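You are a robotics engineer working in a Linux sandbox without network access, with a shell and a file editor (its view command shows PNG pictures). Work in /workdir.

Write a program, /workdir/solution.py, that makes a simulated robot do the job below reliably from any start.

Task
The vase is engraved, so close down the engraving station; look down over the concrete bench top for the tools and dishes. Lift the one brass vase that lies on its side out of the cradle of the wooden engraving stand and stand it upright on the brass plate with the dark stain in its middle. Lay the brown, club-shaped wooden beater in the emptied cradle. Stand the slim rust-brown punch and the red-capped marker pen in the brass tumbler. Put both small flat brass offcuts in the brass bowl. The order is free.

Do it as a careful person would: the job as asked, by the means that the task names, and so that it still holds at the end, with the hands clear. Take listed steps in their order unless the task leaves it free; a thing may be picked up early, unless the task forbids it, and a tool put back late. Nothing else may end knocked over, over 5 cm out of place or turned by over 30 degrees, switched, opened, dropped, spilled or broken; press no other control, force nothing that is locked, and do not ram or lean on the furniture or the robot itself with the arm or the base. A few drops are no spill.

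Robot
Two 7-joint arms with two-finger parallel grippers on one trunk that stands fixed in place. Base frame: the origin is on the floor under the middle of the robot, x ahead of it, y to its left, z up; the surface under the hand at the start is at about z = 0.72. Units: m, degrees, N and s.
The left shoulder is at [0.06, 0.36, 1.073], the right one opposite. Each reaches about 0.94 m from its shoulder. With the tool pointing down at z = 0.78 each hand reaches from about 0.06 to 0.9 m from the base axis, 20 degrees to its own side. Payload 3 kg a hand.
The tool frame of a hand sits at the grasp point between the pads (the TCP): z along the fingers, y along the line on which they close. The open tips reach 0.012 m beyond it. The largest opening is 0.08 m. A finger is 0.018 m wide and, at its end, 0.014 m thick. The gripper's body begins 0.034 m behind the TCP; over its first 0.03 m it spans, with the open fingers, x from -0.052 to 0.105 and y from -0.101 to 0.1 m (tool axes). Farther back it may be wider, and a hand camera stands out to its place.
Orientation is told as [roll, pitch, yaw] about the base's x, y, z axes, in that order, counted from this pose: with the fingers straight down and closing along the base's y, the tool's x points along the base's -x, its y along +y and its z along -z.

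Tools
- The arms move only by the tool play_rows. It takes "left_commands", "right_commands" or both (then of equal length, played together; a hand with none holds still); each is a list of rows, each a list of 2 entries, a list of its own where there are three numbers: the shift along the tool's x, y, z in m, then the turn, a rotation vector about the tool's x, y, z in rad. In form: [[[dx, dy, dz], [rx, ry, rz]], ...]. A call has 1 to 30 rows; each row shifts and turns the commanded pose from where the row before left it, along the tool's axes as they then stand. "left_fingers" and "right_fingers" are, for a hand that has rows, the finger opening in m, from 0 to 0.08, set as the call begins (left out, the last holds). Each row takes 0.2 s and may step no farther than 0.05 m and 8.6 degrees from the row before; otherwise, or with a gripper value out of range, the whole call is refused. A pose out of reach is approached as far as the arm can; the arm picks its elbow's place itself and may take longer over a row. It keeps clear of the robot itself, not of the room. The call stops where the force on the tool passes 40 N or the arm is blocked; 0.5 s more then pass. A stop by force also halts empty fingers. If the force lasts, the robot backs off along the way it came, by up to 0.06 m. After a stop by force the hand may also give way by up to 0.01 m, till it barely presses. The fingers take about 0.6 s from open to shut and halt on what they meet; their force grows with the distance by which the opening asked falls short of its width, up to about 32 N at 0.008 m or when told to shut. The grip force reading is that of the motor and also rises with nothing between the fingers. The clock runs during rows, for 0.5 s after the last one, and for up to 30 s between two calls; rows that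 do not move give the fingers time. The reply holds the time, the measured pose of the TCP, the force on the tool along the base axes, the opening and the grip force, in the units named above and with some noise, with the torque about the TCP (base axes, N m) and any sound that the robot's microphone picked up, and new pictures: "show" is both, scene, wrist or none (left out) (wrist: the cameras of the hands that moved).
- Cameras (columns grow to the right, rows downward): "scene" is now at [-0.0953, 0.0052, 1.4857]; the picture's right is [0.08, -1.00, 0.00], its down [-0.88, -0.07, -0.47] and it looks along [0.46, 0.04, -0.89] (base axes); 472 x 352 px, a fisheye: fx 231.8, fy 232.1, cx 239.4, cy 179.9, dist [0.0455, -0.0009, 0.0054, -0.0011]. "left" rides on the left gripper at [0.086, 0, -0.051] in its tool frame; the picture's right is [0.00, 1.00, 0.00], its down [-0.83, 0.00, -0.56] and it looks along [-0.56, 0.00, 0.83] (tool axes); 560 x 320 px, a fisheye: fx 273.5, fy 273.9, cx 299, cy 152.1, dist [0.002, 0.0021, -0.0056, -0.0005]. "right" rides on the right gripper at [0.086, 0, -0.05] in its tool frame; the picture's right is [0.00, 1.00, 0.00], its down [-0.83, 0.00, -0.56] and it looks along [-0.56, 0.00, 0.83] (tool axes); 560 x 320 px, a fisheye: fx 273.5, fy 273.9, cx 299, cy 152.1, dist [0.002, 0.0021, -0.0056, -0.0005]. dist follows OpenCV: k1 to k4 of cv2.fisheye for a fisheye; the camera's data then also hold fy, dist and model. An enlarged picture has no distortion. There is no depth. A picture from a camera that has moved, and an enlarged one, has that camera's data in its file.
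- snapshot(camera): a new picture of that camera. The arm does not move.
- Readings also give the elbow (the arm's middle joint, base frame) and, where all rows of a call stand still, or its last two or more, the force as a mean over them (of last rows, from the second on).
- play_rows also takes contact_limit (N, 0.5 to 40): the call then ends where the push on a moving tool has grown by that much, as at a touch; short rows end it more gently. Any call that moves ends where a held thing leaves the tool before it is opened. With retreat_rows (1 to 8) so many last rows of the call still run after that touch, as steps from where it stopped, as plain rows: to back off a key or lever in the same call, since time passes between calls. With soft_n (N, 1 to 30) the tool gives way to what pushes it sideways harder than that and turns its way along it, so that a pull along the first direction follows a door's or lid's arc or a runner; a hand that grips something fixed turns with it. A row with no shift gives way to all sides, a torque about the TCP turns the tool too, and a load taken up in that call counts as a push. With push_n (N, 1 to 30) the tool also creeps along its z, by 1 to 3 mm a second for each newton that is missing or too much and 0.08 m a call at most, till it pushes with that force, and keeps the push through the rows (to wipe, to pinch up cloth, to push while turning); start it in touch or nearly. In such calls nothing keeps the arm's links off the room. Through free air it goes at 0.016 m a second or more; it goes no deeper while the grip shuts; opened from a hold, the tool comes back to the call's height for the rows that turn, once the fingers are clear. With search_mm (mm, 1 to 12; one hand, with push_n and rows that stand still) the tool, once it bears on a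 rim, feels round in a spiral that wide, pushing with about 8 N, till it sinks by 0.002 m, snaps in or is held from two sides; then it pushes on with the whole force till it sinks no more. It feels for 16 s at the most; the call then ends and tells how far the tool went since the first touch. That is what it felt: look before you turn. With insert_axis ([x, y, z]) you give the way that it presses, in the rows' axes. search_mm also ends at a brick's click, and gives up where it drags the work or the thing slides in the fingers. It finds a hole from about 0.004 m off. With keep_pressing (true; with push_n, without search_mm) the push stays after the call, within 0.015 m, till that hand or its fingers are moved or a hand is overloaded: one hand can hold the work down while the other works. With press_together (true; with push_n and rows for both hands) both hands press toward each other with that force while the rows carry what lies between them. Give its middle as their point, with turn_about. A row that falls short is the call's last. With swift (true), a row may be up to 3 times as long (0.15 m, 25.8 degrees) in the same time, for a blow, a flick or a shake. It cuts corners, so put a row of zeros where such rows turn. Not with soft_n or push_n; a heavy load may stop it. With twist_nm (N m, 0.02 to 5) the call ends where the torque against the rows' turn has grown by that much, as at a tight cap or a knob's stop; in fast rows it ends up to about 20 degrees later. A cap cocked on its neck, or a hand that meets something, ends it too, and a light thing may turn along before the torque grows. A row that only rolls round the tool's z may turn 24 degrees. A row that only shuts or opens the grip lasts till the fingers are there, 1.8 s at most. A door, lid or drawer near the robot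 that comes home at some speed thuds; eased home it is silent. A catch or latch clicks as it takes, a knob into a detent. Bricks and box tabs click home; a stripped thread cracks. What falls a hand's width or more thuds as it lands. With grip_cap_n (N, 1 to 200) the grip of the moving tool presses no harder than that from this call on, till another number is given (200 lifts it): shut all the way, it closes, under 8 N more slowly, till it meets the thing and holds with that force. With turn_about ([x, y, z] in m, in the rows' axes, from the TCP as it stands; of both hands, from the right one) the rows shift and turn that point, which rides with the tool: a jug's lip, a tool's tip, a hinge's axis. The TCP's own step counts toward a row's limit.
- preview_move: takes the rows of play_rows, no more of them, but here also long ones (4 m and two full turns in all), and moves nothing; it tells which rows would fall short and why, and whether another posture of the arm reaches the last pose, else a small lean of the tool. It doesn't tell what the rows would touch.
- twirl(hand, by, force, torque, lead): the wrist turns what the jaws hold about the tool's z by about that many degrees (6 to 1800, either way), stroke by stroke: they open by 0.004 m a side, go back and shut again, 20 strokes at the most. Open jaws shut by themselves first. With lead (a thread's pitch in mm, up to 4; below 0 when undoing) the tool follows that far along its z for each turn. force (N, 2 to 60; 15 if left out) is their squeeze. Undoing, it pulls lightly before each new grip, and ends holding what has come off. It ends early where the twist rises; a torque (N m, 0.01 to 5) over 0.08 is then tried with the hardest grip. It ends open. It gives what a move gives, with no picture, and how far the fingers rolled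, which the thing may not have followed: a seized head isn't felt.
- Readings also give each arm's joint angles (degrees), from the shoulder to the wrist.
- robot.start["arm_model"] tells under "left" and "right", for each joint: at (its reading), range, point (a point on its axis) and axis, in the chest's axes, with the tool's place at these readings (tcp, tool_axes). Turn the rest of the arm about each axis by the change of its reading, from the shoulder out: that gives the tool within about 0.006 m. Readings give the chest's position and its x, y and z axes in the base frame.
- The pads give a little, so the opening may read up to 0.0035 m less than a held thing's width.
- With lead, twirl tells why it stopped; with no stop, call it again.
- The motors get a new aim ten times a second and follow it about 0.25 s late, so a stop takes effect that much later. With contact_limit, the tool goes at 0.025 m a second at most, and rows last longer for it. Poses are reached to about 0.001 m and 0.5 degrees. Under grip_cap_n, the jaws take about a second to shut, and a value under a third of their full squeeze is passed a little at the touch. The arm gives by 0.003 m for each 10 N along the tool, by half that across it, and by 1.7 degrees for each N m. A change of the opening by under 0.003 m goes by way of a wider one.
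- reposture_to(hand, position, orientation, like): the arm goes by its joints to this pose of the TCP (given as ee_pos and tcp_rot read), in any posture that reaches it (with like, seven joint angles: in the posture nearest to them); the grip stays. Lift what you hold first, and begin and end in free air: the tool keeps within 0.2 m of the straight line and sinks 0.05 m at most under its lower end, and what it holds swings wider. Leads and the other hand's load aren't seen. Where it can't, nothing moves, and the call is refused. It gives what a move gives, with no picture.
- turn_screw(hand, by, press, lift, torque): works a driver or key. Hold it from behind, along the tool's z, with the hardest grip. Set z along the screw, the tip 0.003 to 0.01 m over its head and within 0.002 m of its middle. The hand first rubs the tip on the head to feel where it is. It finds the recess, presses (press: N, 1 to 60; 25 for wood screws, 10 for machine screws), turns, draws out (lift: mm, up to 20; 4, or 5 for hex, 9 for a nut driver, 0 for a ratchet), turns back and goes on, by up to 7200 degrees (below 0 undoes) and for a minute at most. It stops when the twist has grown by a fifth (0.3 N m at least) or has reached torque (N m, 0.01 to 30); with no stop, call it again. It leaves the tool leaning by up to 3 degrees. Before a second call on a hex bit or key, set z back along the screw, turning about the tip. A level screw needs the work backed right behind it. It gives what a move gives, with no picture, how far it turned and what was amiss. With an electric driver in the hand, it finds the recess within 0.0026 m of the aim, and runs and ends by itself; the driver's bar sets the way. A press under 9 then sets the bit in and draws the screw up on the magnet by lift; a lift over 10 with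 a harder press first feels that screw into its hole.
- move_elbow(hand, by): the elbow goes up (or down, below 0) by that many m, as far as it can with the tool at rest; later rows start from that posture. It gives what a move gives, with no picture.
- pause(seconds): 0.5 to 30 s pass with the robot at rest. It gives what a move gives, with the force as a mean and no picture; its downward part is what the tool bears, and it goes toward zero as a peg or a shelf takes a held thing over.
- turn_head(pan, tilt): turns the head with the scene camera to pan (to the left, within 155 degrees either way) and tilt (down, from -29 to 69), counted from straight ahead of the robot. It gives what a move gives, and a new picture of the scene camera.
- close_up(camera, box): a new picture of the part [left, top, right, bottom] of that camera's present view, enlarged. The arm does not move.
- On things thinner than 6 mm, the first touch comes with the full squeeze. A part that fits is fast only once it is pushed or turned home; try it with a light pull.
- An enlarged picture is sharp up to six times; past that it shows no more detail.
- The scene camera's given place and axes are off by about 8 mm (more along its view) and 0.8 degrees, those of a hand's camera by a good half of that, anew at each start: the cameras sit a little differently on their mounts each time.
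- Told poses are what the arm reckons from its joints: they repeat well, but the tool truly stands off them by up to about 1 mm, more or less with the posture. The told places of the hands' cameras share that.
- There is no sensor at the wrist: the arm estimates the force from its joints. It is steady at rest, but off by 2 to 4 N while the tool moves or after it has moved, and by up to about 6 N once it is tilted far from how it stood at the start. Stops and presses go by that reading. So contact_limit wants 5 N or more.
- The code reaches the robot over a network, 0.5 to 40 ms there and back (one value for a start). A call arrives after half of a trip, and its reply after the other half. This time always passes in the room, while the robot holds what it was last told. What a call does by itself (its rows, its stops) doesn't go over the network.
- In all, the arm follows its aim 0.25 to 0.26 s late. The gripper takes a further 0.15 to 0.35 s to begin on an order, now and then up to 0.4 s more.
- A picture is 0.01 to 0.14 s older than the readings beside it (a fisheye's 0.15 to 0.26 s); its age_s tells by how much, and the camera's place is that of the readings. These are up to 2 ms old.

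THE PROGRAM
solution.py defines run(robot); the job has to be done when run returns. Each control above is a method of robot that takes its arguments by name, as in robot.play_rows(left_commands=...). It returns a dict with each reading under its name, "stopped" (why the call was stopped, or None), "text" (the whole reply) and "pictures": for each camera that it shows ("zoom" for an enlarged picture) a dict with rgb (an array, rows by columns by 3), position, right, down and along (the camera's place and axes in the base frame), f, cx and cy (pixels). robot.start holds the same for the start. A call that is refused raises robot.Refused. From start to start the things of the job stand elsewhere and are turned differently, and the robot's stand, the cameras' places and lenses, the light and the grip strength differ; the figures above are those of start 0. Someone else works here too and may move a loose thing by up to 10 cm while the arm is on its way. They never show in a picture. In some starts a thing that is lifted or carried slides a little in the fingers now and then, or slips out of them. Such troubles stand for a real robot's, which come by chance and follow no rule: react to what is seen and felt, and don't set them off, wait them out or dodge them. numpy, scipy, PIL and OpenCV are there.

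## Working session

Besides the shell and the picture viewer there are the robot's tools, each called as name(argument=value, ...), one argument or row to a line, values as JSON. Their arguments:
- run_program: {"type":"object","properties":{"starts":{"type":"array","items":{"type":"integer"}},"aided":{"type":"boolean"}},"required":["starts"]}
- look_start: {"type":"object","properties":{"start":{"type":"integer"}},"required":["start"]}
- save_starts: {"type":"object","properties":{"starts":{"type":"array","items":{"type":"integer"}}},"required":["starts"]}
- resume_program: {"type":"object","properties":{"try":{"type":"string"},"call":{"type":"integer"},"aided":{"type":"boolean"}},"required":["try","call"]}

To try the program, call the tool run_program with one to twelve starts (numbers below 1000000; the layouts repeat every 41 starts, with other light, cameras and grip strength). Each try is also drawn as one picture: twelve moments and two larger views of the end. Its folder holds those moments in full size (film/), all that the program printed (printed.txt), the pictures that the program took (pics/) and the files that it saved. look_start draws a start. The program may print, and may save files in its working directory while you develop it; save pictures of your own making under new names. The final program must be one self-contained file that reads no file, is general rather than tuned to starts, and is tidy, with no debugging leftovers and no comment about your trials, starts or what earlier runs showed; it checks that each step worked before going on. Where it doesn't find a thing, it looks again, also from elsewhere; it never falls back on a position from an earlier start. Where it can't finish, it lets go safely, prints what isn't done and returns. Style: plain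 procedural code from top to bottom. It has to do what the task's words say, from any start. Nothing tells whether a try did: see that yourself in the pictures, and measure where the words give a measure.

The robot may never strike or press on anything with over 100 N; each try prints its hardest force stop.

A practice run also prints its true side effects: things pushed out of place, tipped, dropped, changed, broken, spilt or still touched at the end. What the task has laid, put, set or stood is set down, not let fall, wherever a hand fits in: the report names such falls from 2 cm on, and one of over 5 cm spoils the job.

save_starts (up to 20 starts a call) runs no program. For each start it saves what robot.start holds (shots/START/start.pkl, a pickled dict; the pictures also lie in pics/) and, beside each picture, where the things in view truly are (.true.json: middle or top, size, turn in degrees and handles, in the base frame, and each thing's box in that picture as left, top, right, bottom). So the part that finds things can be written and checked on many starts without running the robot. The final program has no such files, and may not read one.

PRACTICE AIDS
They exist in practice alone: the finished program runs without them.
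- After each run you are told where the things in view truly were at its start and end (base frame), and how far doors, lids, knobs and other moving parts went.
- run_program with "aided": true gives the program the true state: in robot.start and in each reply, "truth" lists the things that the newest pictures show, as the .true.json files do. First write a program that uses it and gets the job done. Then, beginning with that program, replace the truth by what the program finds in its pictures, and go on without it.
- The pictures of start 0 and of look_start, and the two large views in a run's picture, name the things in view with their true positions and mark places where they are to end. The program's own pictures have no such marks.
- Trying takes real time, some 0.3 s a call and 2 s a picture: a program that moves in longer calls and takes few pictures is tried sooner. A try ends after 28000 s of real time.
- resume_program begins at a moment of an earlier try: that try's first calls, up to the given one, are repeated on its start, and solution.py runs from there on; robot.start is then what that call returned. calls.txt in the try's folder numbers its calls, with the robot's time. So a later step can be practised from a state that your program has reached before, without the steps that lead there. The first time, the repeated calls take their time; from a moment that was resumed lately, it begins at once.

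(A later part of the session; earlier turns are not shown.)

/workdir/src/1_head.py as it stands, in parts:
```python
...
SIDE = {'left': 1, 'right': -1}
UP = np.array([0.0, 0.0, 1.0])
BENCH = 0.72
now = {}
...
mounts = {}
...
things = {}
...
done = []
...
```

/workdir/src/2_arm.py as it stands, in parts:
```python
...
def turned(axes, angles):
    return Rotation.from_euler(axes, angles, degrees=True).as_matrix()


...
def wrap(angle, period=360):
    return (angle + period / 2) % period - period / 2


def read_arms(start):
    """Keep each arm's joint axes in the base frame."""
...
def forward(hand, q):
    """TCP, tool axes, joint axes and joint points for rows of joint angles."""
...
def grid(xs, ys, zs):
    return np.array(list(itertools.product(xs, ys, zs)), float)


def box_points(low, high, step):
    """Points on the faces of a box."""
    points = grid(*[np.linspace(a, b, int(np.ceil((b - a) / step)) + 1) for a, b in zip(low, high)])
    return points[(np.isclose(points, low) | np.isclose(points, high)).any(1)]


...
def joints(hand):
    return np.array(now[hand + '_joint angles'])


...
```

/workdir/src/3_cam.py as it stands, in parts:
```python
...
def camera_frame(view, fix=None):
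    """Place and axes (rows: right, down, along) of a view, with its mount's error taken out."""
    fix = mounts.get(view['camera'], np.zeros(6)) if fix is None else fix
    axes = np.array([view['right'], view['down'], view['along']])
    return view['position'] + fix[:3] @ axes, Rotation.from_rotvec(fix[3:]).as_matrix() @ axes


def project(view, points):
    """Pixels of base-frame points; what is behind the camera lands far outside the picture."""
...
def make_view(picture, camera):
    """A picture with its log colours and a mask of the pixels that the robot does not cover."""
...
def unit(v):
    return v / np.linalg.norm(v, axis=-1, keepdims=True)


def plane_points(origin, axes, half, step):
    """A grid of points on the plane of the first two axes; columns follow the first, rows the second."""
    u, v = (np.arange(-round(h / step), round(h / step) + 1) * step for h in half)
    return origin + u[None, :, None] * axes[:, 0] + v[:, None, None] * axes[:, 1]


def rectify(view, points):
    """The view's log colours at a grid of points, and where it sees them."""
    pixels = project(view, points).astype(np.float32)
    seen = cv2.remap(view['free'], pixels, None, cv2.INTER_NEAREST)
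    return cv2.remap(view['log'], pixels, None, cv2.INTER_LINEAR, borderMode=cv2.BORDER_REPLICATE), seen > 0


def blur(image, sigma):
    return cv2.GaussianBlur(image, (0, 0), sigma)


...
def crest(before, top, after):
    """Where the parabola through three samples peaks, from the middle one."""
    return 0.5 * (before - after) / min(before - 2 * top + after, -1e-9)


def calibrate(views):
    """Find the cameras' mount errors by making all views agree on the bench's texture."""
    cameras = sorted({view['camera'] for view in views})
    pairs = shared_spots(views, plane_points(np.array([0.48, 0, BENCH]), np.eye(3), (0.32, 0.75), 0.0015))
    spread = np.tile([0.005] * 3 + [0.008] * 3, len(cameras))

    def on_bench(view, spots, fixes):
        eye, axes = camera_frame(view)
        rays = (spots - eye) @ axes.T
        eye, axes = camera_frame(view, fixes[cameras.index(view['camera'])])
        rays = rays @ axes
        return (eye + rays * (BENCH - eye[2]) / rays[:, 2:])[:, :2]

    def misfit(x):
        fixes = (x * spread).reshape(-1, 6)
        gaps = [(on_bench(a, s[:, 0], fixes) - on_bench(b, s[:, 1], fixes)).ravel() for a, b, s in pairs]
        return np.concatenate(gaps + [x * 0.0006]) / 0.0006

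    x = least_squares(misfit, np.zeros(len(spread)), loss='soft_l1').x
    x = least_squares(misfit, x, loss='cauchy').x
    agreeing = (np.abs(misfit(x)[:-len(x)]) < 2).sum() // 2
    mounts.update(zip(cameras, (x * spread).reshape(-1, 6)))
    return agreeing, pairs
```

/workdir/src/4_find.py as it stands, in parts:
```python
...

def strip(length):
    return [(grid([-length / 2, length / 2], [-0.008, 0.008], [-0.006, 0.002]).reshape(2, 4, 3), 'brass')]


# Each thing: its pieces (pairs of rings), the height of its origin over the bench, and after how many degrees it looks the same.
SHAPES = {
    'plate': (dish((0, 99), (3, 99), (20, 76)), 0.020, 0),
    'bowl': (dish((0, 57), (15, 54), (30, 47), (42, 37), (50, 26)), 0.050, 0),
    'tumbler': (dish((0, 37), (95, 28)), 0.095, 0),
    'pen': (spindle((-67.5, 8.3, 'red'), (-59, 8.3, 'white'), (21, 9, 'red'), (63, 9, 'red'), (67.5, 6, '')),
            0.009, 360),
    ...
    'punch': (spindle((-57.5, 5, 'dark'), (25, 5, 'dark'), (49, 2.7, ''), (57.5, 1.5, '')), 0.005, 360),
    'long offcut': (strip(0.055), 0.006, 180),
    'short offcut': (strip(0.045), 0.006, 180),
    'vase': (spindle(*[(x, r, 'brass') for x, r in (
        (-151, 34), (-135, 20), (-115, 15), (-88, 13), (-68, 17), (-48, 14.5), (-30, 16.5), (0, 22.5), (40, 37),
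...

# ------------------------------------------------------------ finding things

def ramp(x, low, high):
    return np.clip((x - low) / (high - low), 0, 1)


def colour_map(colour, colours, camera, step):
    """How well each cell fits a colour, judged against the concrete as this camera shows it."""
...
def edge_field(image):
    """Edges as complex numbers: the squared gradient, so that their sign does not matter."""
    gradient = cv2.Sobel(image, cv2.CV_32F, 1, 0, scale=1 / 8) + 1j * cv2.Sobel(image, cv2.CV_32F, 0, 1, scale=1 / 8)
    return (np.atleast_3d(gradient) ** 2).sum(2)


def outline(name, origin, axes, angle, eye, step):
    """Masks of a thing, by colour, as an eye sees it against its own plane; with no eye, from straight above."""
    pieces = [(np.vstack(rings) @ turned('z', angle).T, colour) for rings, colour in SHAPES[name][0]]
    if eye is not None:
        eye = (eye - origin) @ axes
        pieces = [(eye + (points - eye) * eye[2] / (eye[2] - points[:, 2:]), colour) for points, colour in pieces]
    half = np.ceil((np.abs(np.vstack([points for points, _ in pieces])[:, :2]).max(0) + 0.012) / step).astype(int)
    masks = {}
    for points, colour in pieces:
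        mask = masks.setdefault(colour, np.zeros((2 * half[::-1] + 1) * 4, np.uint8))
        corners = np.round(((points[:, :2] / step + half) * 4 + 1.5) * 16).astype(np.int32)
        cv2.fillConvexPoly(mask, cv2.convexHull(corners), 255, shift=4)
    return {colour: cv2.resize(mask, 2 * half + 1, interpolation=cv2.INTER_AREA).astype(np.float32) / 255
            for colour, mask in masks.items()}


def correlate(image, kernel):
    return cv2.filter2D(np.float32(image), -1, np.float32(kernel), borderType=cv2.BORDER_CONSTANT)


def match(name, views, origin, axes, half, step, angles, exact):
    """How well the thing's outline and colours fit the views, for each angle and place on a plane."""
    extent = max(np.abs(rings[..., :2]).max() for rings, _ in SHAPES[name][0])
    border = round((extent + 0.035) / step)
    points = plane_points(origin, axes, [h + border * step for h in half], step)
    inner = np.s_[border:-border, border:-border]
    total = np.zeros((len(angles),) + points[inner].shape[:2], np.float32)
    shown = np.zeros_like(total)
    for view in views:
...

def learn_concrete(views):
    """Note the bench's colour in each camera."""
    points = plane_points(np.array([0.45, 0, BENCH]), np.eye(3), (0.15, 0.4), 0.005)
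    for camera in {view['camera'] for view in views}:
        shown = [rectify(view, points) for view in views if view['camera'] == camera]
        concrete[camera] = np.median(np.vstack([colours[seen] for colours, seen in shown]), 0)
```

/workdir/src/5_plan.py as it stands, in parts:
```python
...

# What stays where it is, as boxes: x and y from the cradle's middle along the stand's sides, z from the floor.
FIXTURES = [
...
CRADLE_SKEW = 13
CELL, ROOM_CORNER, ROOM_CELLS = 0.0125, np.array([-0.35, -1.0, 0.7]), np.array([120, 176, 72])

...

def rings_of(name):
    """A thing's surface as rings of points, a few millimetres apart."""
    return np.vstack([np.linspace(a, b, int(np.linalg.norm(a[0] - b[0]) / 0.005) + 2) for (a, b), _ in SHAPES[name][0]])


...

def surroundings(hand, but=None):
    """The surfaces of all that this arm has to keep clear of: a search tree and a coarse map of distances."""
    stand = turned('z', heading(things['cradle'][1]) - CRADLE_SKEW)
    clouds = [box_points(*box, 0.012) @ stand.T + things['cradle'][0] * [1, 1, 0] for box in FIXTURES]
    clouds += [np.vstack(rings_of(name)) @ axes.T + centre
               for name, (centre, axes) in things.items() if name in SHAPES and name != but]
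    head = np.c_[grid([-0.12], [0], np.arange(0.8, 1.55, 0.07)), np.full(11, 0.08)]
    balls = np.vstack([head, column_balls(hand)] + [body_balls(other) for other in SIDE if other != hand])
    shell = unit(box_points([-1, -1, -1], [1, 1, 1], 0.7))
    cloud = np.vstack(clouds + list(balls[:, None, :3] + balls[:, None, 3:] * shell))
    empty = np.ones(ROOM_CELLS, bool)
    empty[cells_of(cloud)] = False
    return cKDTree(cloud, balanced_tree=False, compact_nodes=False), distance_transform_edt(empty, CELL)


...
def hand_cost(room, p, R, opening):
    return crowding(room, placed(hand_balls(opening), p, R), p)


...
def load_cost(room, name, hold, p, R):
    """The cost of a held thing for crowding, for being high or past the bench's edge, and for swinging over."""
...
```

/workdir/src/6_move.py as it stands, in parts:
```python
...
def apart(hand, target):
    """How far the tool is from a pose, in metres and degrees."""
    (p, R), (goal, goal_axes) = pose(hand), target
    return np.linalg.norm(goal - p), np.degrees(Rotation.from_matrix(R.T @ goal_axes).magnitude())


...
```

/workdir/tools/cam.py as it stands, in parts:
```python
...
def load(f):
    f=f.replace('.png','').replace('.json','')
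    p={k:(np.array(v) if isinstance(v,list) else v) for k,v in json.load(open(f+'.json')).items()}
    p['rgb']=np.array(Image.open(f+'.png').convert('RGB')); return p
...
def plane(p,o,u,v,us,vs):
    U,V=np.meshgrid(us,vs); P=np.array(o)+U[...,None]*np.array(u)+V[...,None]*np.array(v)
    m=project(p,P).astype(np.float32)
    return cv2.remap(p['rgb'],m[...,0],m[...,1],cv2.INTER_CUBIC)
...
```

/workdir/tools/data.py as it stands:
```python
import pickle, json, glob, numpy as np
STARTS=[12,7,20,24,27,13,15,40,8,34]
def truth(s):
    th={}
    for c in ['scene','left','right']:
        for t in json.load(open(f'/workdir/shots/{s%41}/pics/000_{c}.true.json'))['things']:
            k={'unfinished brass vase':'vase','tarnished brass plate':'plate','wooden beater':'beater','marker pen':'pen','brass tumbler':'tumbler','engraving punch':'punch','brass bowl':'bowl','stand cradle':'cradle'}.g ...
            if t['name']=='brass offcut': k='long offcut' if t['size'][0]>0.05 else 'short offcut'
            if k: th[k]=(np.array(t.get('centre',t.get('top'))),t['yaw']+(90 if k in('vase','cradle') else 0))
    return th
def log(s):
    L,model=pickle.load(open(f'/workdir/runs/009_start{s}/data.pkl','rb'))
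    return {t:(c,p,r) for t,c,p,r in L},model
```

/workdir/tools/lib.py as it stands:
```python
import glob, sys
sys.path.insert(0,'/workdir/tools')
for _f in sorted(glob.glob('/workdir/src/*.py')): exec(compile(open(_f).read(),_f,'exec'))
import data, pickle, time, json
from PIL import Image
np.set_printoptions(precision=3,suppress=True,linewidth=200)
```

View /workdir/start0/pics/000_scene.png

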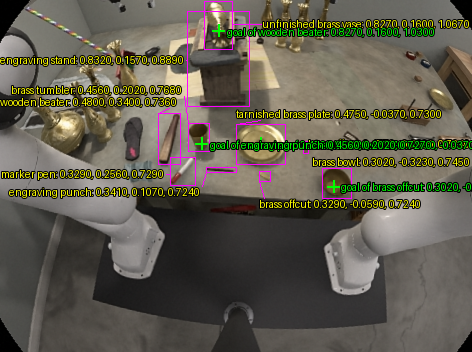

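```bash
cd /workdir && cat > /tmp/r27.py <<'E'
exec(open('/workdir/tools/lib.py').read())
st,L=pickle.load(open('runs/013_start27/log.pkl','rb')); read_arms(st)
things.update(L[308][2]); done.extend(L[308][3])
for e in L[:315]:
    if e[0]!='mark': now.update(e[2])
hold=L[324][1][3]; print(hold,{k:v[0] for k,v in things.items()})
room=surroundings('left','beater')
qs=[joints('left')]+[np.array(L[i][1]['like']) for i in range(315,324)]
for i,(a,b) in enumerate(zip(qs,qs[1:])):
    q=np.linspace(a,b,12); p,R,_,_=forward('left',q)
    print(a.round(),'\n load',load_cost(room,'beater',hold,p,R).round(1),'\n hand',hand_cost(room,p,R,.034).round(1),'\n z',p[:,2])
E
python3 /tmp/r27.py
```

```text
[ 0.076  0.044 62.288] {'vase': array([0.533, 0.054, 0.875]), 'plate': array([0.532, 0.054, 0.74 ]), 'beater': array([0.492, 0.335, 0.736]), 'cradle': array([0.777, 0.31 , 1.03 ]), 'tumbler': array([0.394, 0.35 , 0.815]), 'punch': array([0.39 , 0.333, 0.781]), 'short offcut': array([ 0.253, -0.062,  0.733]), 'bowl': array([ 0.253, -0.062,  0.77 ]), 'long offcut': array([ 0.254, -0.062,  0.733]), 'pen': array([0.398, 0.369, 0.792])}
[  98.  -21. -116.  150.   19.   27.   63.] 
 load [ 0.5  0.5  0.4  0.4  5.  28.7  4.3  0.4  0.4  0.4  0.4  0.4] 
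 hand [ 2.4 21.7  5.1 29.6 27.   2.2  2.   0.7  0.6  0.1  0.1  0. ] 
 z [0.84  0.836 0.833 0.83  0.827 0.825 0.822 0.82  0.818 0.817 0.815 0.814]
[ 131.  -21. -116.  157.   22.   37.   38.] 
 load [0.4 0.4 0.4 0.7 0.9 1.2 1.4 1.6 1.9 2.1 2.3 2.4] 
 hand [0. 0. 0. 0. 0. 0. 0. 0. 0. 0. 0. 0.] 
 z [0.814 0.813 0.812 0.812 0.811 0.811 0.811 0.81  0.81  0.81  0.81  0.81 ]
[ 151.  -10. -119.  161.   19.   39.   25.] 
 load [2.4 2.2 1.9 1.6 1.3 1.  0.7 0.4 0.4 0.5 0.5 0.5] 
 hand [0. 0. 0. 0. 0. 0. 0. 0. 0. 0. 0. 0.] 
 z [0.81  0.815 0.82  0.826 0.831 0.837 0.843 0.85  0.856 0.863 0.87  0.877]
[ 147.    1. -106.  151.    5.   36.   12.] 
 load [0.5 0.5 0.5 0.6 0.6 0.6 0.6 0.7 0.7 0.7 0.8 0.8] 
 hand [0. 0. 0. 0. 0. 0. 0. 0. 0. 0. 0. 0.] 
 z [0.877 0.884 0.892 0.9   0.909 0.918 0.927 0.937 0.947 0.957 0.968 0.979]
[141.  -1. -90. 138.  -2.  30.   2.] 
 load [0.8 0.8 0.8 0.8 0.8 0.9 0.9 0.9 0.9 0.9 0.9 0.9] 
 hand [0. 0. 0. 0. 0. 0. 0. 0. 0. 0. 0. 0.] 
 z [0.979 0.983 0.986 0.989 0.993 0.996 1.    1.004 1.007 1.011 1.015 1.019]
[136.  -3. -81. 134.  -4.  27.   1.] 
 load [0.9 0.9 0.9 0.8 0.8 0.8 0.7 0.7 0.7 0.7 0.6 0.6] 
 hand [0. 0. 0. 0. 0. 0. 0. 0. 0. 0. 0. 0.] 
 z [1.019 1.008 0.997 0.986 0.975 0.965 0.956 0.946 0.937 0.929 0.92  0.912]
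[137.  -3. -74. 146.  -9.  39. -26.] 
 load [0.6 0.6 0.6 0.6 0.6 0.6 0.6 0.6 0.6 0.7 0.7 0.7] 
 hand [0. 0. 0. 0. 0. 0. 0. 0. 0. 0. 0. 0.] 
 z [0.912 0.912 0.911 0.909 0.908 0.907 0.906 0.905 0.904 0.903 0.902 0.9  ]
[137.   6. -67. 144. -22.  42. -55.] 
 load [0.7 0.7 0.7 0.7 0.7 0.7 0.7 0.7 0.7 0.7 0.7 0.7] 
 hand [0. 0. 0. 0. 0. 0. 0. 0. 0. 0. 0. 0.] 
 z [0.9   0.901 0.902 0.903 0.903 0.904 0.905 0.905 0.906 0.907 0.907 0.908]
[137.   5. -66. 143. -24.  42. -59.] 
 load [0.7 0.7 0.6 0.7 0.6 0.6 0.5 0.5 0.4 0.4 0.3 0.3] 
 hand [0. 0. 0. 0. 0. 0. 0. 0. 0. 0. 0. 0.] 
 z [0.908 0.9   0.891 0.881 0.871 0.86  0.849 0.838 0.827 0.815 0.803 0.791]
```

```bash
cd /workdir && cat > /tmp/s.py <<'E'
exec(open('/workdir/tools/lib.py').read())
ims=[]
for s in range(41):
    st=pickle.load(open(f'shots/{s}/start.pkl','rb')); T=data.truth(s)
    if s<8 or s in(12,27): print(s,st['left_ee_pos'],st['right_ee_pos'],st['head pan, tilt'],T['vase'],T['cradle'])
    if s in (3,12,27): ims.append(np.hstack([st['pictures'][c]['rgb'][:320] for c in('left','right','scene')]))
print(set(data.truth(s)['vase'][1] for s in range(41)))
Image.fromarray(np.vstack(ims)).save('/tmp/a.png')
E
python3 /tmp/s.py
```

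```text
0 [0.5477, 0.3444, 1.2689] [0.47, -0.1203, 1.3191] [4.4, 62.2] (array([0.827, 0.16 , 1.067]), 13.0) (array([0.827, 0.16 , 1.03 ]), 13.0)
1 [0.5489, 0.424, 1.3133] [0.4814, -0.0567, 1.3056] [22.3, 54.4] (array([0.827, 0.261, 1.067]), 13.0) (array([0.827, 0.26 , 1.03 ]), 13.0)
2 [0.5275, 0.1715, 1.2657] [0.4477, -0.2809, 1.284] [-0.8, 53.8] (array([0.777, 0.111, 1.067]), 13.0) (array([0.777, 0.11 , 1.03 ]), 13.0)
3 [0.5867, 0.2084, 1.2784] [0.4996, -0.2546, 1.3254] [-25.0, 45.1] (array([0.777, 0.11 , 1.067]), 13.0) (array([0.777, 0.11 , 1.03 ]), 13.0)
4 [0.57, 0.3218, 1.2428] [0.4819, -0.054, 1.3052] [-18.2, 68.8] (array([0.777, 0.21 , 1.067]), 13.0) (array([0.777, 0.21 , 1.03 ]), 13.0)
5 [0.5433, 0.3004, 1.2968] [0.5402, -0.2568, 1.2461] [-9.1, 45.6] (array([0.777, 0.11 , 1.067]), 13.0) (array([0.777, 0.11 , 1.03 ]), 13.0)
6 [0.54, 0.4253, 1.2457] [0.5417, -0.1173, 1.2601] [11.8, 43.7] (array([0.777, 0.21 , 1.067]), 13.0) (array([0.777, 0.21 , 1.03 ]), 13.0)
7 [0.6003, 0.2678, 1.2811] [0.4452, -0.2759, 1.2818] [-24.6, 63.8] (array([0.777, 0.111, 1.067]), 13.0) (array([0.777, 0.11 , 1.03 ]), 13.0)
12 [0.452, 0.2482, 1.325] [0.6526, -0.252, 1.2447] [-13.0, 56.8] (array([0.827, 0.161, 1.067]), 13.0) (array([0.827, 0.16 , 1.03 ]), 13.0)
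27 [0.4785, 0.4066, 1.2989] [0.4097, -0.0034, 1.3326] [6.9, 52.6] (array([0.777, 0.31 , 1.067]), 13.0) (array([0.777, 0.31 , 1.03 ]), 13.0)
{13.0}
```

View /tmp/a.png

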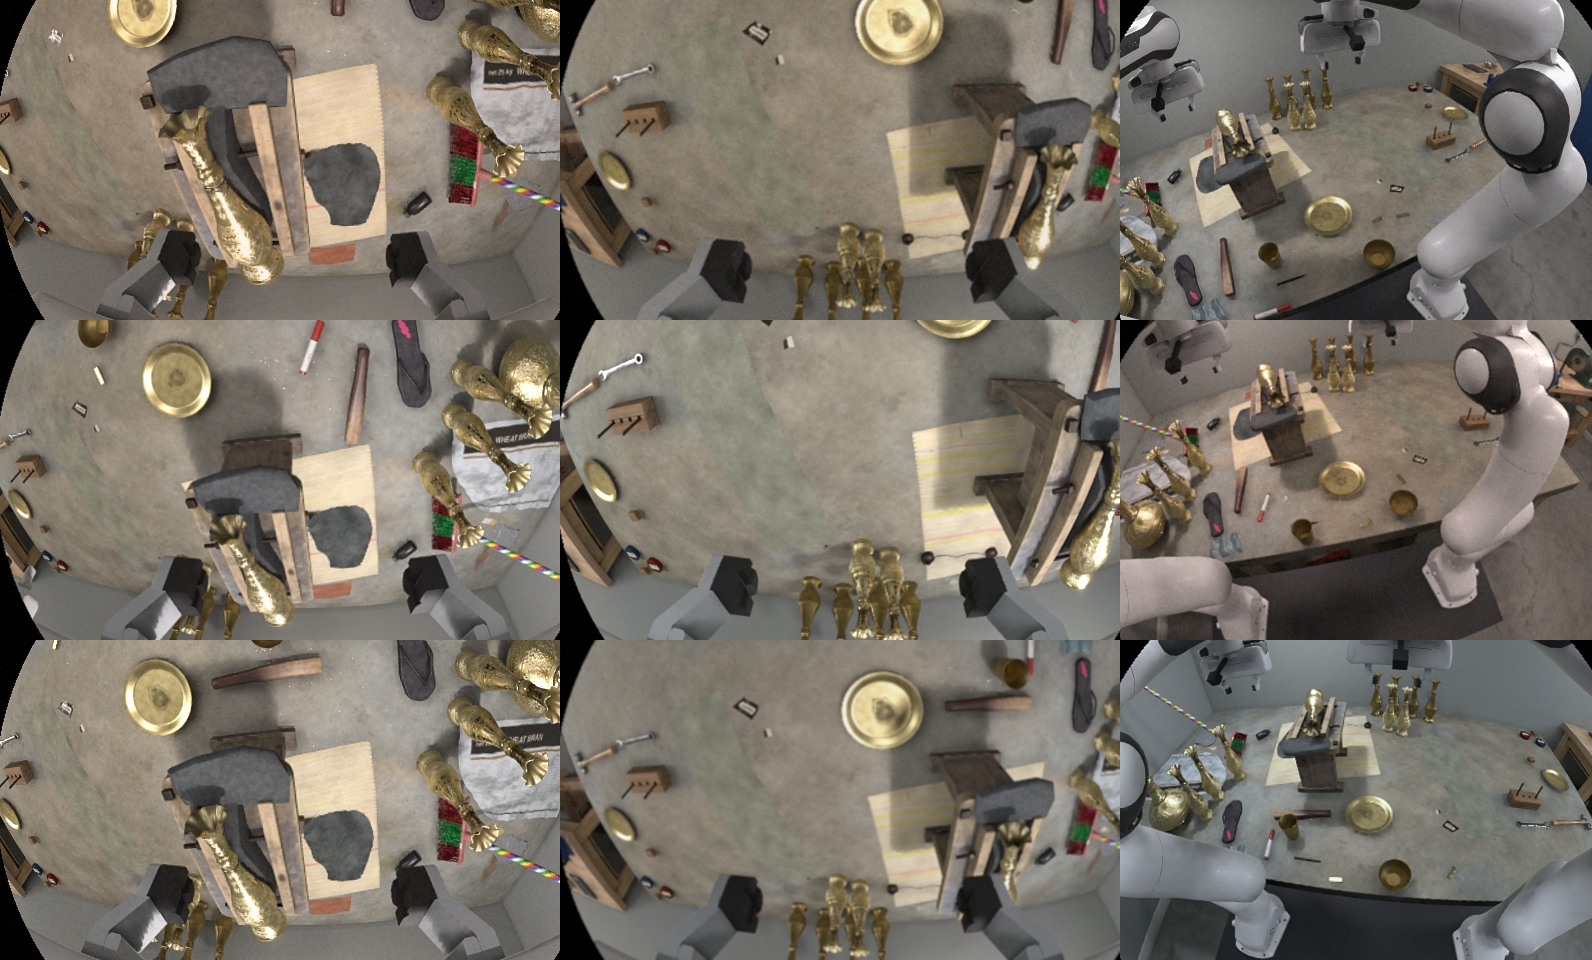

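```bash
cd /workdir && cp -r src /tmp/src_old && python3 - <<'E'
import re
s=open('src/4_find.py').read()
s=s.replace('''def strip(length):
    return [(grid([-length / 2, length / 2], [-0.008, 0.008], [-0.006, 0.002]).reshape(2, 4, 3), 'brass')]


# Each thing: its pieces (pairs of rings), the height of its origin over the bench, and after how many degrees it looks the same.
''','''STRIP = [(grid([-0.025, 0.025], [-0.008, 0.008], [-0.006, 0.002]).reshape(2, 4, 3), 'brass')]

# Each thing: its pieces (pairs of rings), the height of its origin over the bench when it lies there,
# and after how many degrees it looks the same.
''')
s=s.replace("""    'long offcut': (strip(0.055), 0.006, 180),
    'short offcut': (strip(0.045), 0.006, 180),
""","""    'first offcut': (STRIP, 0.006, 180),
    'second offcut': (STRIP, 0.006, 180),
""")
s=s.replace('''

# ------------------------------------------------------------ finding things
''','''
# The stand and what stands by it, as boxes: x and y from the cradle's middle along the stand's sides, z from the floor.
FIXTURES = [
    ((-0.228, -0.135, 0.935), (0.24, 0.13, 1.005)),   # the stand's board
    ((-0.165, -0.105, 1.0), (0.22, 0.11, 1.03)),      # its rails
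    ((-0.145, -0.095, 0.72), (0.2, 0.09, 0.94)),      # its leg
    ((-0.165, -0.125, 0.72), (0.2, 0.12, 0.755)),     # its foot
    ((-0.47, 0.32, 0.72), (-0.21, 0.44, 0.75)),       # the slipper
    ((-0.39, 0.35, 0.72), (-0.23, 0.44, 0.77)),       # its straps
    ((-0.41, 0.47, 0.72), (0.05, 0.62, 1.09)),        # the finished vases
    ((-0.52, 0.6, 0.72), (0.05, 0.86, 1.13)),
]
CRADLE_SKEW = 13
CRADLED = 1.067   # the height of the vase's axis in the cradle


def rings_of(name):
    """A thing's surface as rings of points, a few millimetres apart."""
    return np.vstack([np.linspace(a, b, int(np.linalg.norm(a[0] - b[0]) / 0.005) + 2) for (a, b), _ in SHAPES[name][0]])


def heading(axes):
    return np.degrees(np.arctan2(axes[1, 0], axes[0, 0]))


def surfaces(but):
    """Points on each body whose place is known, but for one thing."""
    clouds = [np.vstack(rings_of(name)) @ axes.T + centre
              for name, (centre, axes) in things.items() if name in SHAPES and name != but]
    if 'cradle' in things:
        stand = turned('z', heading(things['cradle'][1]) - CRADLE_SKEW)
        clouds += [box_points(*box, 0.012) @ stand.T + things['cradle'][0] * [1, 1, 0] for box in FIXTURES]
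    return clouds


# ------------------------------------------------------------ finding things
''')
s=s.replace('''def correlate(image, kernel):''','''def masked(views, name, height):
    """The views without the other known bodies, as far as these come up to about a height."""
    clouds = [cloud[::3] for cloud in surfaces(name) if cloud[:, 2].max() > height - 0.012]
    views = [dict(view, free=view['free'].copy()) for view in views]
    for view, cloud in itertools.product(views, clouds):
        eye, axes = camera_frame(view)
        ahead = cloud[unit(cloud - eye) @ axes[2] > 0.3]
        if len(ahead):
            cv2.fillConvexPoly(view['free'], cv2.convexHull(project(view, ahead).astype(np.int32)), 0)
    return views


def correlate(image, kernel):''')
old=s[s.index('def match('):s.index('def learn_concrete')]
new='''def match(name, views, origin, half, step, angles):
    """How well the thing's outline and colours fit the views, for each angle and place on a level plane."""
    extent = max(np.abs(rings[..., :2]).max() for rings, _ in SHAPES[name][0])
    border = round((extent + 0.035) / step)
    points = plane_points(origin, [h + border * step for h in half], step)
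    inner = np.s_[border:-border, border:-border]
    total = np.zeros((len(angles),) + points[inner].shape[:2], np.float32)
    shown = np.zeros_like(total)
    for view in views:
        colours, seen = rectify(view, points)
        eye = camera_frame(view)[0] - origin
        if (seen[inner].mean() < 0.02 and seen.mean() < 0.1) or unit(eye)[2] < 0.25:
            continue
        sharpness = max(0.8, 0.7 * np.linalg.norm(eye) / view['f'] / step)
        edges = seen * edge_map(colours, sharpness)
        maps = {}
        for k, angle in enumerate(angles):
            masks = outline(name, angle, eye if max(half) < 0.2 else 9 * UP, step)
            whole = np.minimum(sum(masks.values()), 1)
            rim = edge_field(blur(whole, 0.6))
            rim /= np.sqrt(np.abs(rim)) + 1e-6
            rim /= np.abs(rim).sum()
            around = ramp(blur(whole, 0.004 / step), 0.02, 0.1) * (cv2.dilate(whole, None) < 0.1)
            fit = correlate(edges.real, rim.real) + correlate(edges.imag, rim.imag)
            masks.pop('', None)
            for colour, mask in masks.items():
                if colour not in maps:
                    maps[colour] = seen * colour_map(colour, colours, view['camera'], step)
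                fit += correlate(maps[colour], mask / mask.sum() - around / around.sum()) / len(masks)
            total[k] += fit[inner] / 2
            shown[k] += correlate(seen, np.abs(rim))[inner]
    return total / np.maximum(shown + 0.05, 0.6), shown, points[inner]


def refine(name, views, origin, angle):
    """The best fit close to a rough one: its score, its place, its angle, and how many whole views it rests on."""
    angles = angle + np.arange(-6.0, 7, 2) if SHAPES[name][2] else np.zeros(1)
    step = 0.0015 if name in ('vase', 'beater', 'plate') else 0.001
    scores, shown, points = match(name, views, origin, (0.012, 0.012), step, angles)
    best = np.unravel_index(scores.argmax(), scores.shape)
    shift = np.zeros(3)
    for i, size in enumerate(scores.shape):
        if 0 < best[i] < size - 1:
            shift[i] = crest(*scores[best[:i] + (slice(best[i] - 1, best[i] + 2),) + best[i + 1:]])
    return scores[best], points[best[1:]] + step * shift[::-1] * [1, 1, 0], angles[best[0]] + 2 * shift[0], shown[best]


def search(name, views, origin, half, more_views=()):
    """The best fit of a thing in a part of a level plane. More views help to judge the likeliest places."""
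    large = name in ('vase', 'beater', 'plate')
    angles = np.arange(0, SHAPES[name][2] or 1, 6 if large else 10)
    views, more_views = (masked(some, name, origin[2]) for some in (views, more_views))
    scores, _, points = match(name, views, origin, half, 0.004 if large else 0.0025, angles)
    fits, least = [], 0.65 * scores.max()
    while not fits or (len(fits) < 5 and scores.max() > least):
        k, row, column = np.unravel_index(scores.argmax(), scores.shape)
        fits.append(refine(name, views + more_views, points[row, column], angles[k]))
        alike = np.abs(wrap(angles - angles[k], SHAPES[name][2] or 360)) < 90
        scores[alike[:, None, None] & (np.linalg.norm(points - points[row, column], axis=2) < 0.03)] = -1
    return max(fits, key=lambda fit: fit[0])


'''
s=s.replace(old,new)
old=s[s.index('def outline('):s.index('    half = np.ceil((np.abs(np.vstack')]
s=s.replace(old,'''def edge_map(colours, sharpness):
    """A picture's edges, with strong ones all of about size 1."""
    smooth = blur(colours, sharpness)
    edges = edge_field(smooth + 1.5 * (smooth - smooth.mean(2, keepdims=True)))
    return edges / (np.abs(edges) + (0.07 / sharpness) ** 2)


def outline(name, angle, eye, step):
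    """Masks of a thing, by colour, as an eye sees it against the level plane through its origin."""
    pieces = [(np.vstack(rings) @ turned('z', angle).T, colour) for rings, colour in SHAPES[name][0]]
    pieces = [(eye + (points - eye) * eye[2] / (eye[2] - points[:, 2:]), colour) for points, colour in pieces]
''')
s=s.replace("plane_points(np.array([0.45, 0, BENCH]), np.eye(3), (0.15","plane_points(np.array([0.45, 0, BENCH]), (0.15")
open('src/4_find.py','w').write(s)
s=open('src/3_cam.py').read()
old=s[s.index('def plane_points'):s.index('def rectify')]
s=s.replace(old,'''def plane_points(origin, half, step):
    """A level grid of points; columns follow x, rows follow y."""
    x, y = (np.arange(-round(h / step), round(h / step) + 1) * step for h in half)
    return origin + np.stack(np.broadcast_arrays(x[None], y[:, None], 0), -1)


''').replace("BENCH]), np.eye(3), (0.32","BENCH]), (0.32")
open('src/3_cam.py','w').write(s)
s=open('src/5_plan.py').read()
s=s.replace(s[s.index('# What stays where it is'):s.index('CELL, ROOM_CORNER')],'')
s=s.replace(s[s.index('def rings_of'):s.index('def surroundings')],'')
s=s.replace('long offcut','first offcut').replace('short offcut','second offcut')
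open('src/5_plan.py','w').write(s)
E
sed -i "s/'long offcut'/'first offcut'/; s/'short offcut'/'second offcut'/" tools/data.py dev/truth1.py
cat > tools/sets.py <<'E'
"""datasets: survey_set(key) -> (start, start views, [Azl,Azr,Hz,Bzl,Bzr], truth)"""
exec(open('/workdir/tools/lib.py').read())
import os
KEYS=[('009',s) for s in data.STARTS]+[('012',2),('012',0),('013',6),('013',19)]
def view_of(e):
    now.update(e[2]); return make_view(list(e[2]['pictures'].values())[0],e[1]['camera'])
def survey_set(run,s):
    mounts.clear(); things.clear(); done.clear()
    if run=='009':
        st=pickle.load(open(f'/workdir/shots/{s}/start.pkl','rb')); L,_=data.log(s)
    else: st,L=pickle.load(open(glob.glob(f'/workdir/runs/{run}_start{s}')[0]+'/log.pkl','rb'))
    read_arms(st); now.update(st); S=[make_view(st['pictures'][h],h) for h in SIDE]
    if run=='009':
        V=[]
        for tag in ['Azleft','Azright','Hz','Bzleft','Bzright']:
            c,p,r=L[tag]; now.update(r); V.append(make_view(p,'left' if 'left' in tag else 'right' if 'right' in tag else 'scene'))
    else:
        Z=[view_of(e) for e in L[:20] if e[0]=='close_up'][:5]; V=[Z[i] for i in(0,1,4,2,3)]
    return st,S,V,data.truth(s),L
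def err(n,fit,T):
    per=SHAPES[n][2]; e=(fit[1]-T[0])[:2]*1000
    return '%s %.2f/%.1f %4.1f %4.1f %2.0f'%(n[:4],fit[0],fit[3],*e,wrap(fit[2]-T[1],per) if per else 0)
E
cat > tools/find2.py <<'E'
exec(open('/workdir/tools/sets.py').read())
for run,s in KEYS[int(sys.argv[1])::2]:
    st,S,V,T,L=survey_set(run,s); t=time.time(); calibrate(V); learn_concrete(V); out=[]
    f=search('vase',S,np.array([0.82,0.1,CRADLED]),(0.15,0.45)); out.append(err('vase',f,T['vase']))
    things['vase']=things['cradle']=(f[1],turned('z',f[2]))
    for n in ['plate','bowl','tumbler','beater','pen','first offcut','second offcut','punch']:
        f=search(n,V[:3],np.array([0.45,0,BENCH+SHAPES[n][1]]),(0.3,0.72),V[3:])
        things[n]=(f[1],turned('z',f[2]))
        k=min(['first offcut','second offcut'],key=lambda k:np.linalg.norm(T[k][0]-f[1])) if 'off' in n else n
        out.append(err(k,f,T[k]))
    print(s,'|'.join(out),round(time.time()-t),flush=True)
E
export OMP_NUM_THREADS=1 OPENBLAS_NUM_THREADS=1; python3 tools/find2.py 0 > /tmp/f0 2>&1 & python3 tools/find2.py 1 > /tmp/f1 2>&1; wait; cat /tmp/f0 /tmp/f1
```

```text
12 vase 0.53/1.6 -1.4 -1.0 -1|plat 0.79/4.0 -2.3 -1.0  0|bowl 0.91/3.0 -1.5 -1.9  0|tumb 0.82/3.1 -1.5 -0.1  0|beat 0.67/3.0 -1.9  1.0  0|pen 0.74/3.0 -0.8 -0.9 -0|firs 0.67/3.0 -0.2 -1.8 -0|seco 0.61/4.2 -1.3 -1.6 -1|punc 0.80/3.8 -2.1 -1.2  0 26
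20 vase 0.45/1.8  3.0 -0.2 -1|plat 0.71/3.4 -0.5 -0.4  0|bowl 0.90/3.0 -0.3 -1.6  0|tumb 0.82/2.8 -0.0  0.3  0|beat 0.69/3.4  1.0 -1.3 -0|pen 0.74/3.8 -1.7  0.2  1|firs 0.68/3.0  0.7 -0.2  0|seco 0.63/4.0 -1.4 -1.8 -0|punc 0.82/4.8 -0.7 -0.1  0 27
27 vase 0.46/1.4 -1.7 -0.5  1|plat 0.77/4.1 -3.3  0.6  0|bowl 0.89/4.5 -1.2  0.8  0|tumb 0.79/3.0 -1.3 -1.1  0|beat 0.70/2.9 -0.3 -2.1 -1|pen 0.80/2.3 -0.9 -0.1 -0|firs 0.70/3.1 -1.1  1.7  1|seco 0.60/4.0 -0.9  2.4  0|punc 0.81/3.4 -1.5 -0.6 -0 25
15 vase 0.38/1.0 153.8 -339.1 173|plat 0.68/3.7 -1.6 -0.1  0|bowl 0.88/3.3  0.2 -0.5  0|tumb 0.80/2.7 -1.3  0.2  0|beat 0.63/1.5  1.0 -0.2  0|pen 0.78/2.0 -2.2  0.5  0|firs 0.64/5.0 -0.7 -0.0  0|seco 0.62/5.0  1.4  1.6  1|punc 0.83/2.9 -1.8 -0.3  0 25
8 vase 0.28/0.9 -157.2 341.2 19|plat 0.71/3.5 -2.2 -1.4  0|bowl 0.91/3.0 -0.7 -1.3  0|tumb 0.86/2.8 -0.2 -0.0  0|beat 0.65/2.4  1.9  0.3 -0|pen 0.72/2.8 -0.1 -1.7  1|firs 0.70/3.0 -0.2 -1.3  1|seco 0.67/4.5  0.2  0.3  1|punc 0.82/3.9 -1.3  0.3 -0 27
Traceback (most recent call last):
  File "/workdir/tools/find2.py", line 3, in <module>
    st,S,V,T,L=survey_set(run,s); t=time.time(); calibrate(V); learn_concrete(V); out=[]
               ~~~~~~~~~~^^^^^^^
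  File "<string>", line 18, in survey_set
IndexError: list index out of range
7 vase 0.31/1.5 -17.0 -0.1  1|plat 0.66/4.1 -1.4  2.2  0|bowl 0.84/2.0  0.4  5.2  0|tumb 0.76/3.8 -0.3  1.9  0|beat 0.71/3.0 -3.2 -2.1  0|pen 0.74/3.8 -0.4  0.4  0|firs 0.70/3.0 -0.9  4.7  0|seco 0.60/3.0  1.1  2.1  1|punc 0.81/4.9  0.0 -0.4  0 27
24 vase 0.27/1.4 -31.0 -8.6 -1|plat 0.76/3.0  0.1 -0.8  0|bowl 0.92/2.7  1.6 -1.0  0|tumb 0.81/2.8 -0.0 -0.9  0|beat 0.67/2.1  1.1 -1.5 -1|pen 0.71/4.6 -1.0 -0.2 -0|firs 0.73/2.0  2.3 -0.3  1|seco 0.63/4.0 -0.2 -1.3  0|punc 0.85/5.0 -0.1 -1.0  0 27
13 vase 0.27/0.7 -127.0 328.4 -171|plat 0.75/3.0 -1.5 -0.9  0|bowl 0.98/1.3 -1.2 -2.9  0|tumb 0.79/2.9 -0.5 -0.2  0|beat 0.70/3.9  0.4  0.6  0|pen 0.77/5.0 -1.6  0.4 -0|firs 0.66/2.0 -0.7 -1.6 -0|seco 0.64/3.0 -2.6 -1.3  1|punc 0.83/4.6 -1.4 -0.1  0 28
40 vase 0.36/0.8 171.0 -362.4 174|plat 0.72/4.1 -1.2 -1.3  0|bowl 0.89/4.1 -0.4 -1.3  0|tumb 0.71/2.3 -0.8 -0.9  0|beat 0.70/2.0 -1.7 -1.7 -1|pen 0.73/3.0 -0.5 -2.7 -0|firs 0.68/4.1  0.2 -1.0  0|seco 0.61/4.0 -1.3 -2.4  1|punc 0.82/2.7 -1.2 -2.1  0 25
34 vase 0.46/1.4  2.1 -0.9  1|plat 0.74/4.1 -0.9  0.3  0|bowl 0.88/3.0  1.6  0.0  0|tumb 0.77/2.9 -1.7 -2.8  0|beat 0.69/3.0 -0.4 -1.5  0|pen 0.75/3.0 -1.6 -0.7 -0|firs 0.71/3.0  1.5  2.0  0|seco 0.58/4.5 -0.1 -0.2 -0|punc 0.83/4.0 -1.2 -1.9  0 27
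Traceback (most recent call last):
  File "/workdir/tools/find2.py", line 3, in <module>
    st,S,V,T,L=survey_set(run,s); t=time.time(); calibrate(V); learn_concrete(V); out=[]
               ~~~~~~~~~~^^^^^^^
  File "<string>", line 18, in survey_set
IndexError: list index out of range
```

```bash
cd /workdir && python3 - <<'E'
import pickle
st,L=pickle.load(open('runs/013_start6/log.pkl','rb'))
for e in L[:20]: print(e[0],str(e[1])[:80])
E
cat > /tmp/v.py <<'E'
exec(open('/workdir/tools/sets.py').read())
rows=[]
for s in (15,8,7,24,13,12):
    st,S,V,T,L=survey_set('009',s); calibrate(V); learn_concrete(V); ims=[]
    c,p,r=L['Hv']; now.update(r); S.append(make_view(p,'scene'))
    for v in S:
        P=plane_points(T['vase'][0],(0.2,0.11),0.0015); col,seen=rectify(v,P)
        im=(np.exp(col)-10).clip(0,255).astype(np.uint8); im[~seen,2]=255
        m=outline('vase',13,camera_frame(v)[0]-T['vase'][0],0.0015)['brass']; M=np.zeros(im.shape[:2],np.uint8)
        h,w=m.shape; 
        M=cv2.warpAffine(m,np.float32([[1,0,(im.shape[1]-w)/2],[0,1,(im.shape[0]-h)/2]]),im.shape[1::-1])>0.5
        cm=np.repeat((colour_map('brass',col,v['camera'],0.0015)*255).astype(np.uint8)[...,None],3,2)
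        cv2.drawContours(cm,cv2.findContours(M.astype(np.uint8),0,1)[0],-1,(255,0,0),1)
        ims+=[im,cm]
    rows.append(np.hstack(ims))
Image.fromarray(np.vstack(rows)).save('/tmp/a.png')
E
python3 /tmp/v.py
```

```text
call {'left_commands': [[[0.01285714285714286, -0.017900000000000003, 0.0036714285714
call {'camera': 'left', 'box': [149, 2, 449, 302]}
call {'camera': 'right', 'box': [149, 2, 449, 302]}
call {'left_commands': [[[0.008211210844764638, 0.022872563045954548, 0.0029802305499
call {'camera': 'left', 'box': [189, 22, 409, 242]}
call {'camera': 'right', 'box': [189, 22, 409, 242]}
call {'pan': 0, 'tilt': 48}
call {'camera': 'scene', 'box': [139, 70, 339, 270]}
mark ('survey',)
call {'seconds': 0.5}
call {'camera': 'scene', 'box': [130, 25, 265, 160]}
mark ('end',)
call {'left_commands': [[[0, 0, 0], [0, 0, 0]]], 'left_fingers': 0.038}
call {'hand': 'left', 'position': [0.5687655534724632, 0.256602384711208, 1.224059122
call {'hand': 'left', 'position': [0.46911878707102184, -0.04787152241240206, 1.00449
call {'hand': 'left', 'position': [0.4116054065783358, -0.09521010882711939, 0.916492
call {'hand': 'left', 'position': [0.3600760689872412, -0.12179373162165719, 0.834211
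mark ('around', 'long offcut')
call {'seconds': 0.5}
call {'camera': 'scene', 'box': [220, 179, 323, 282]}
```

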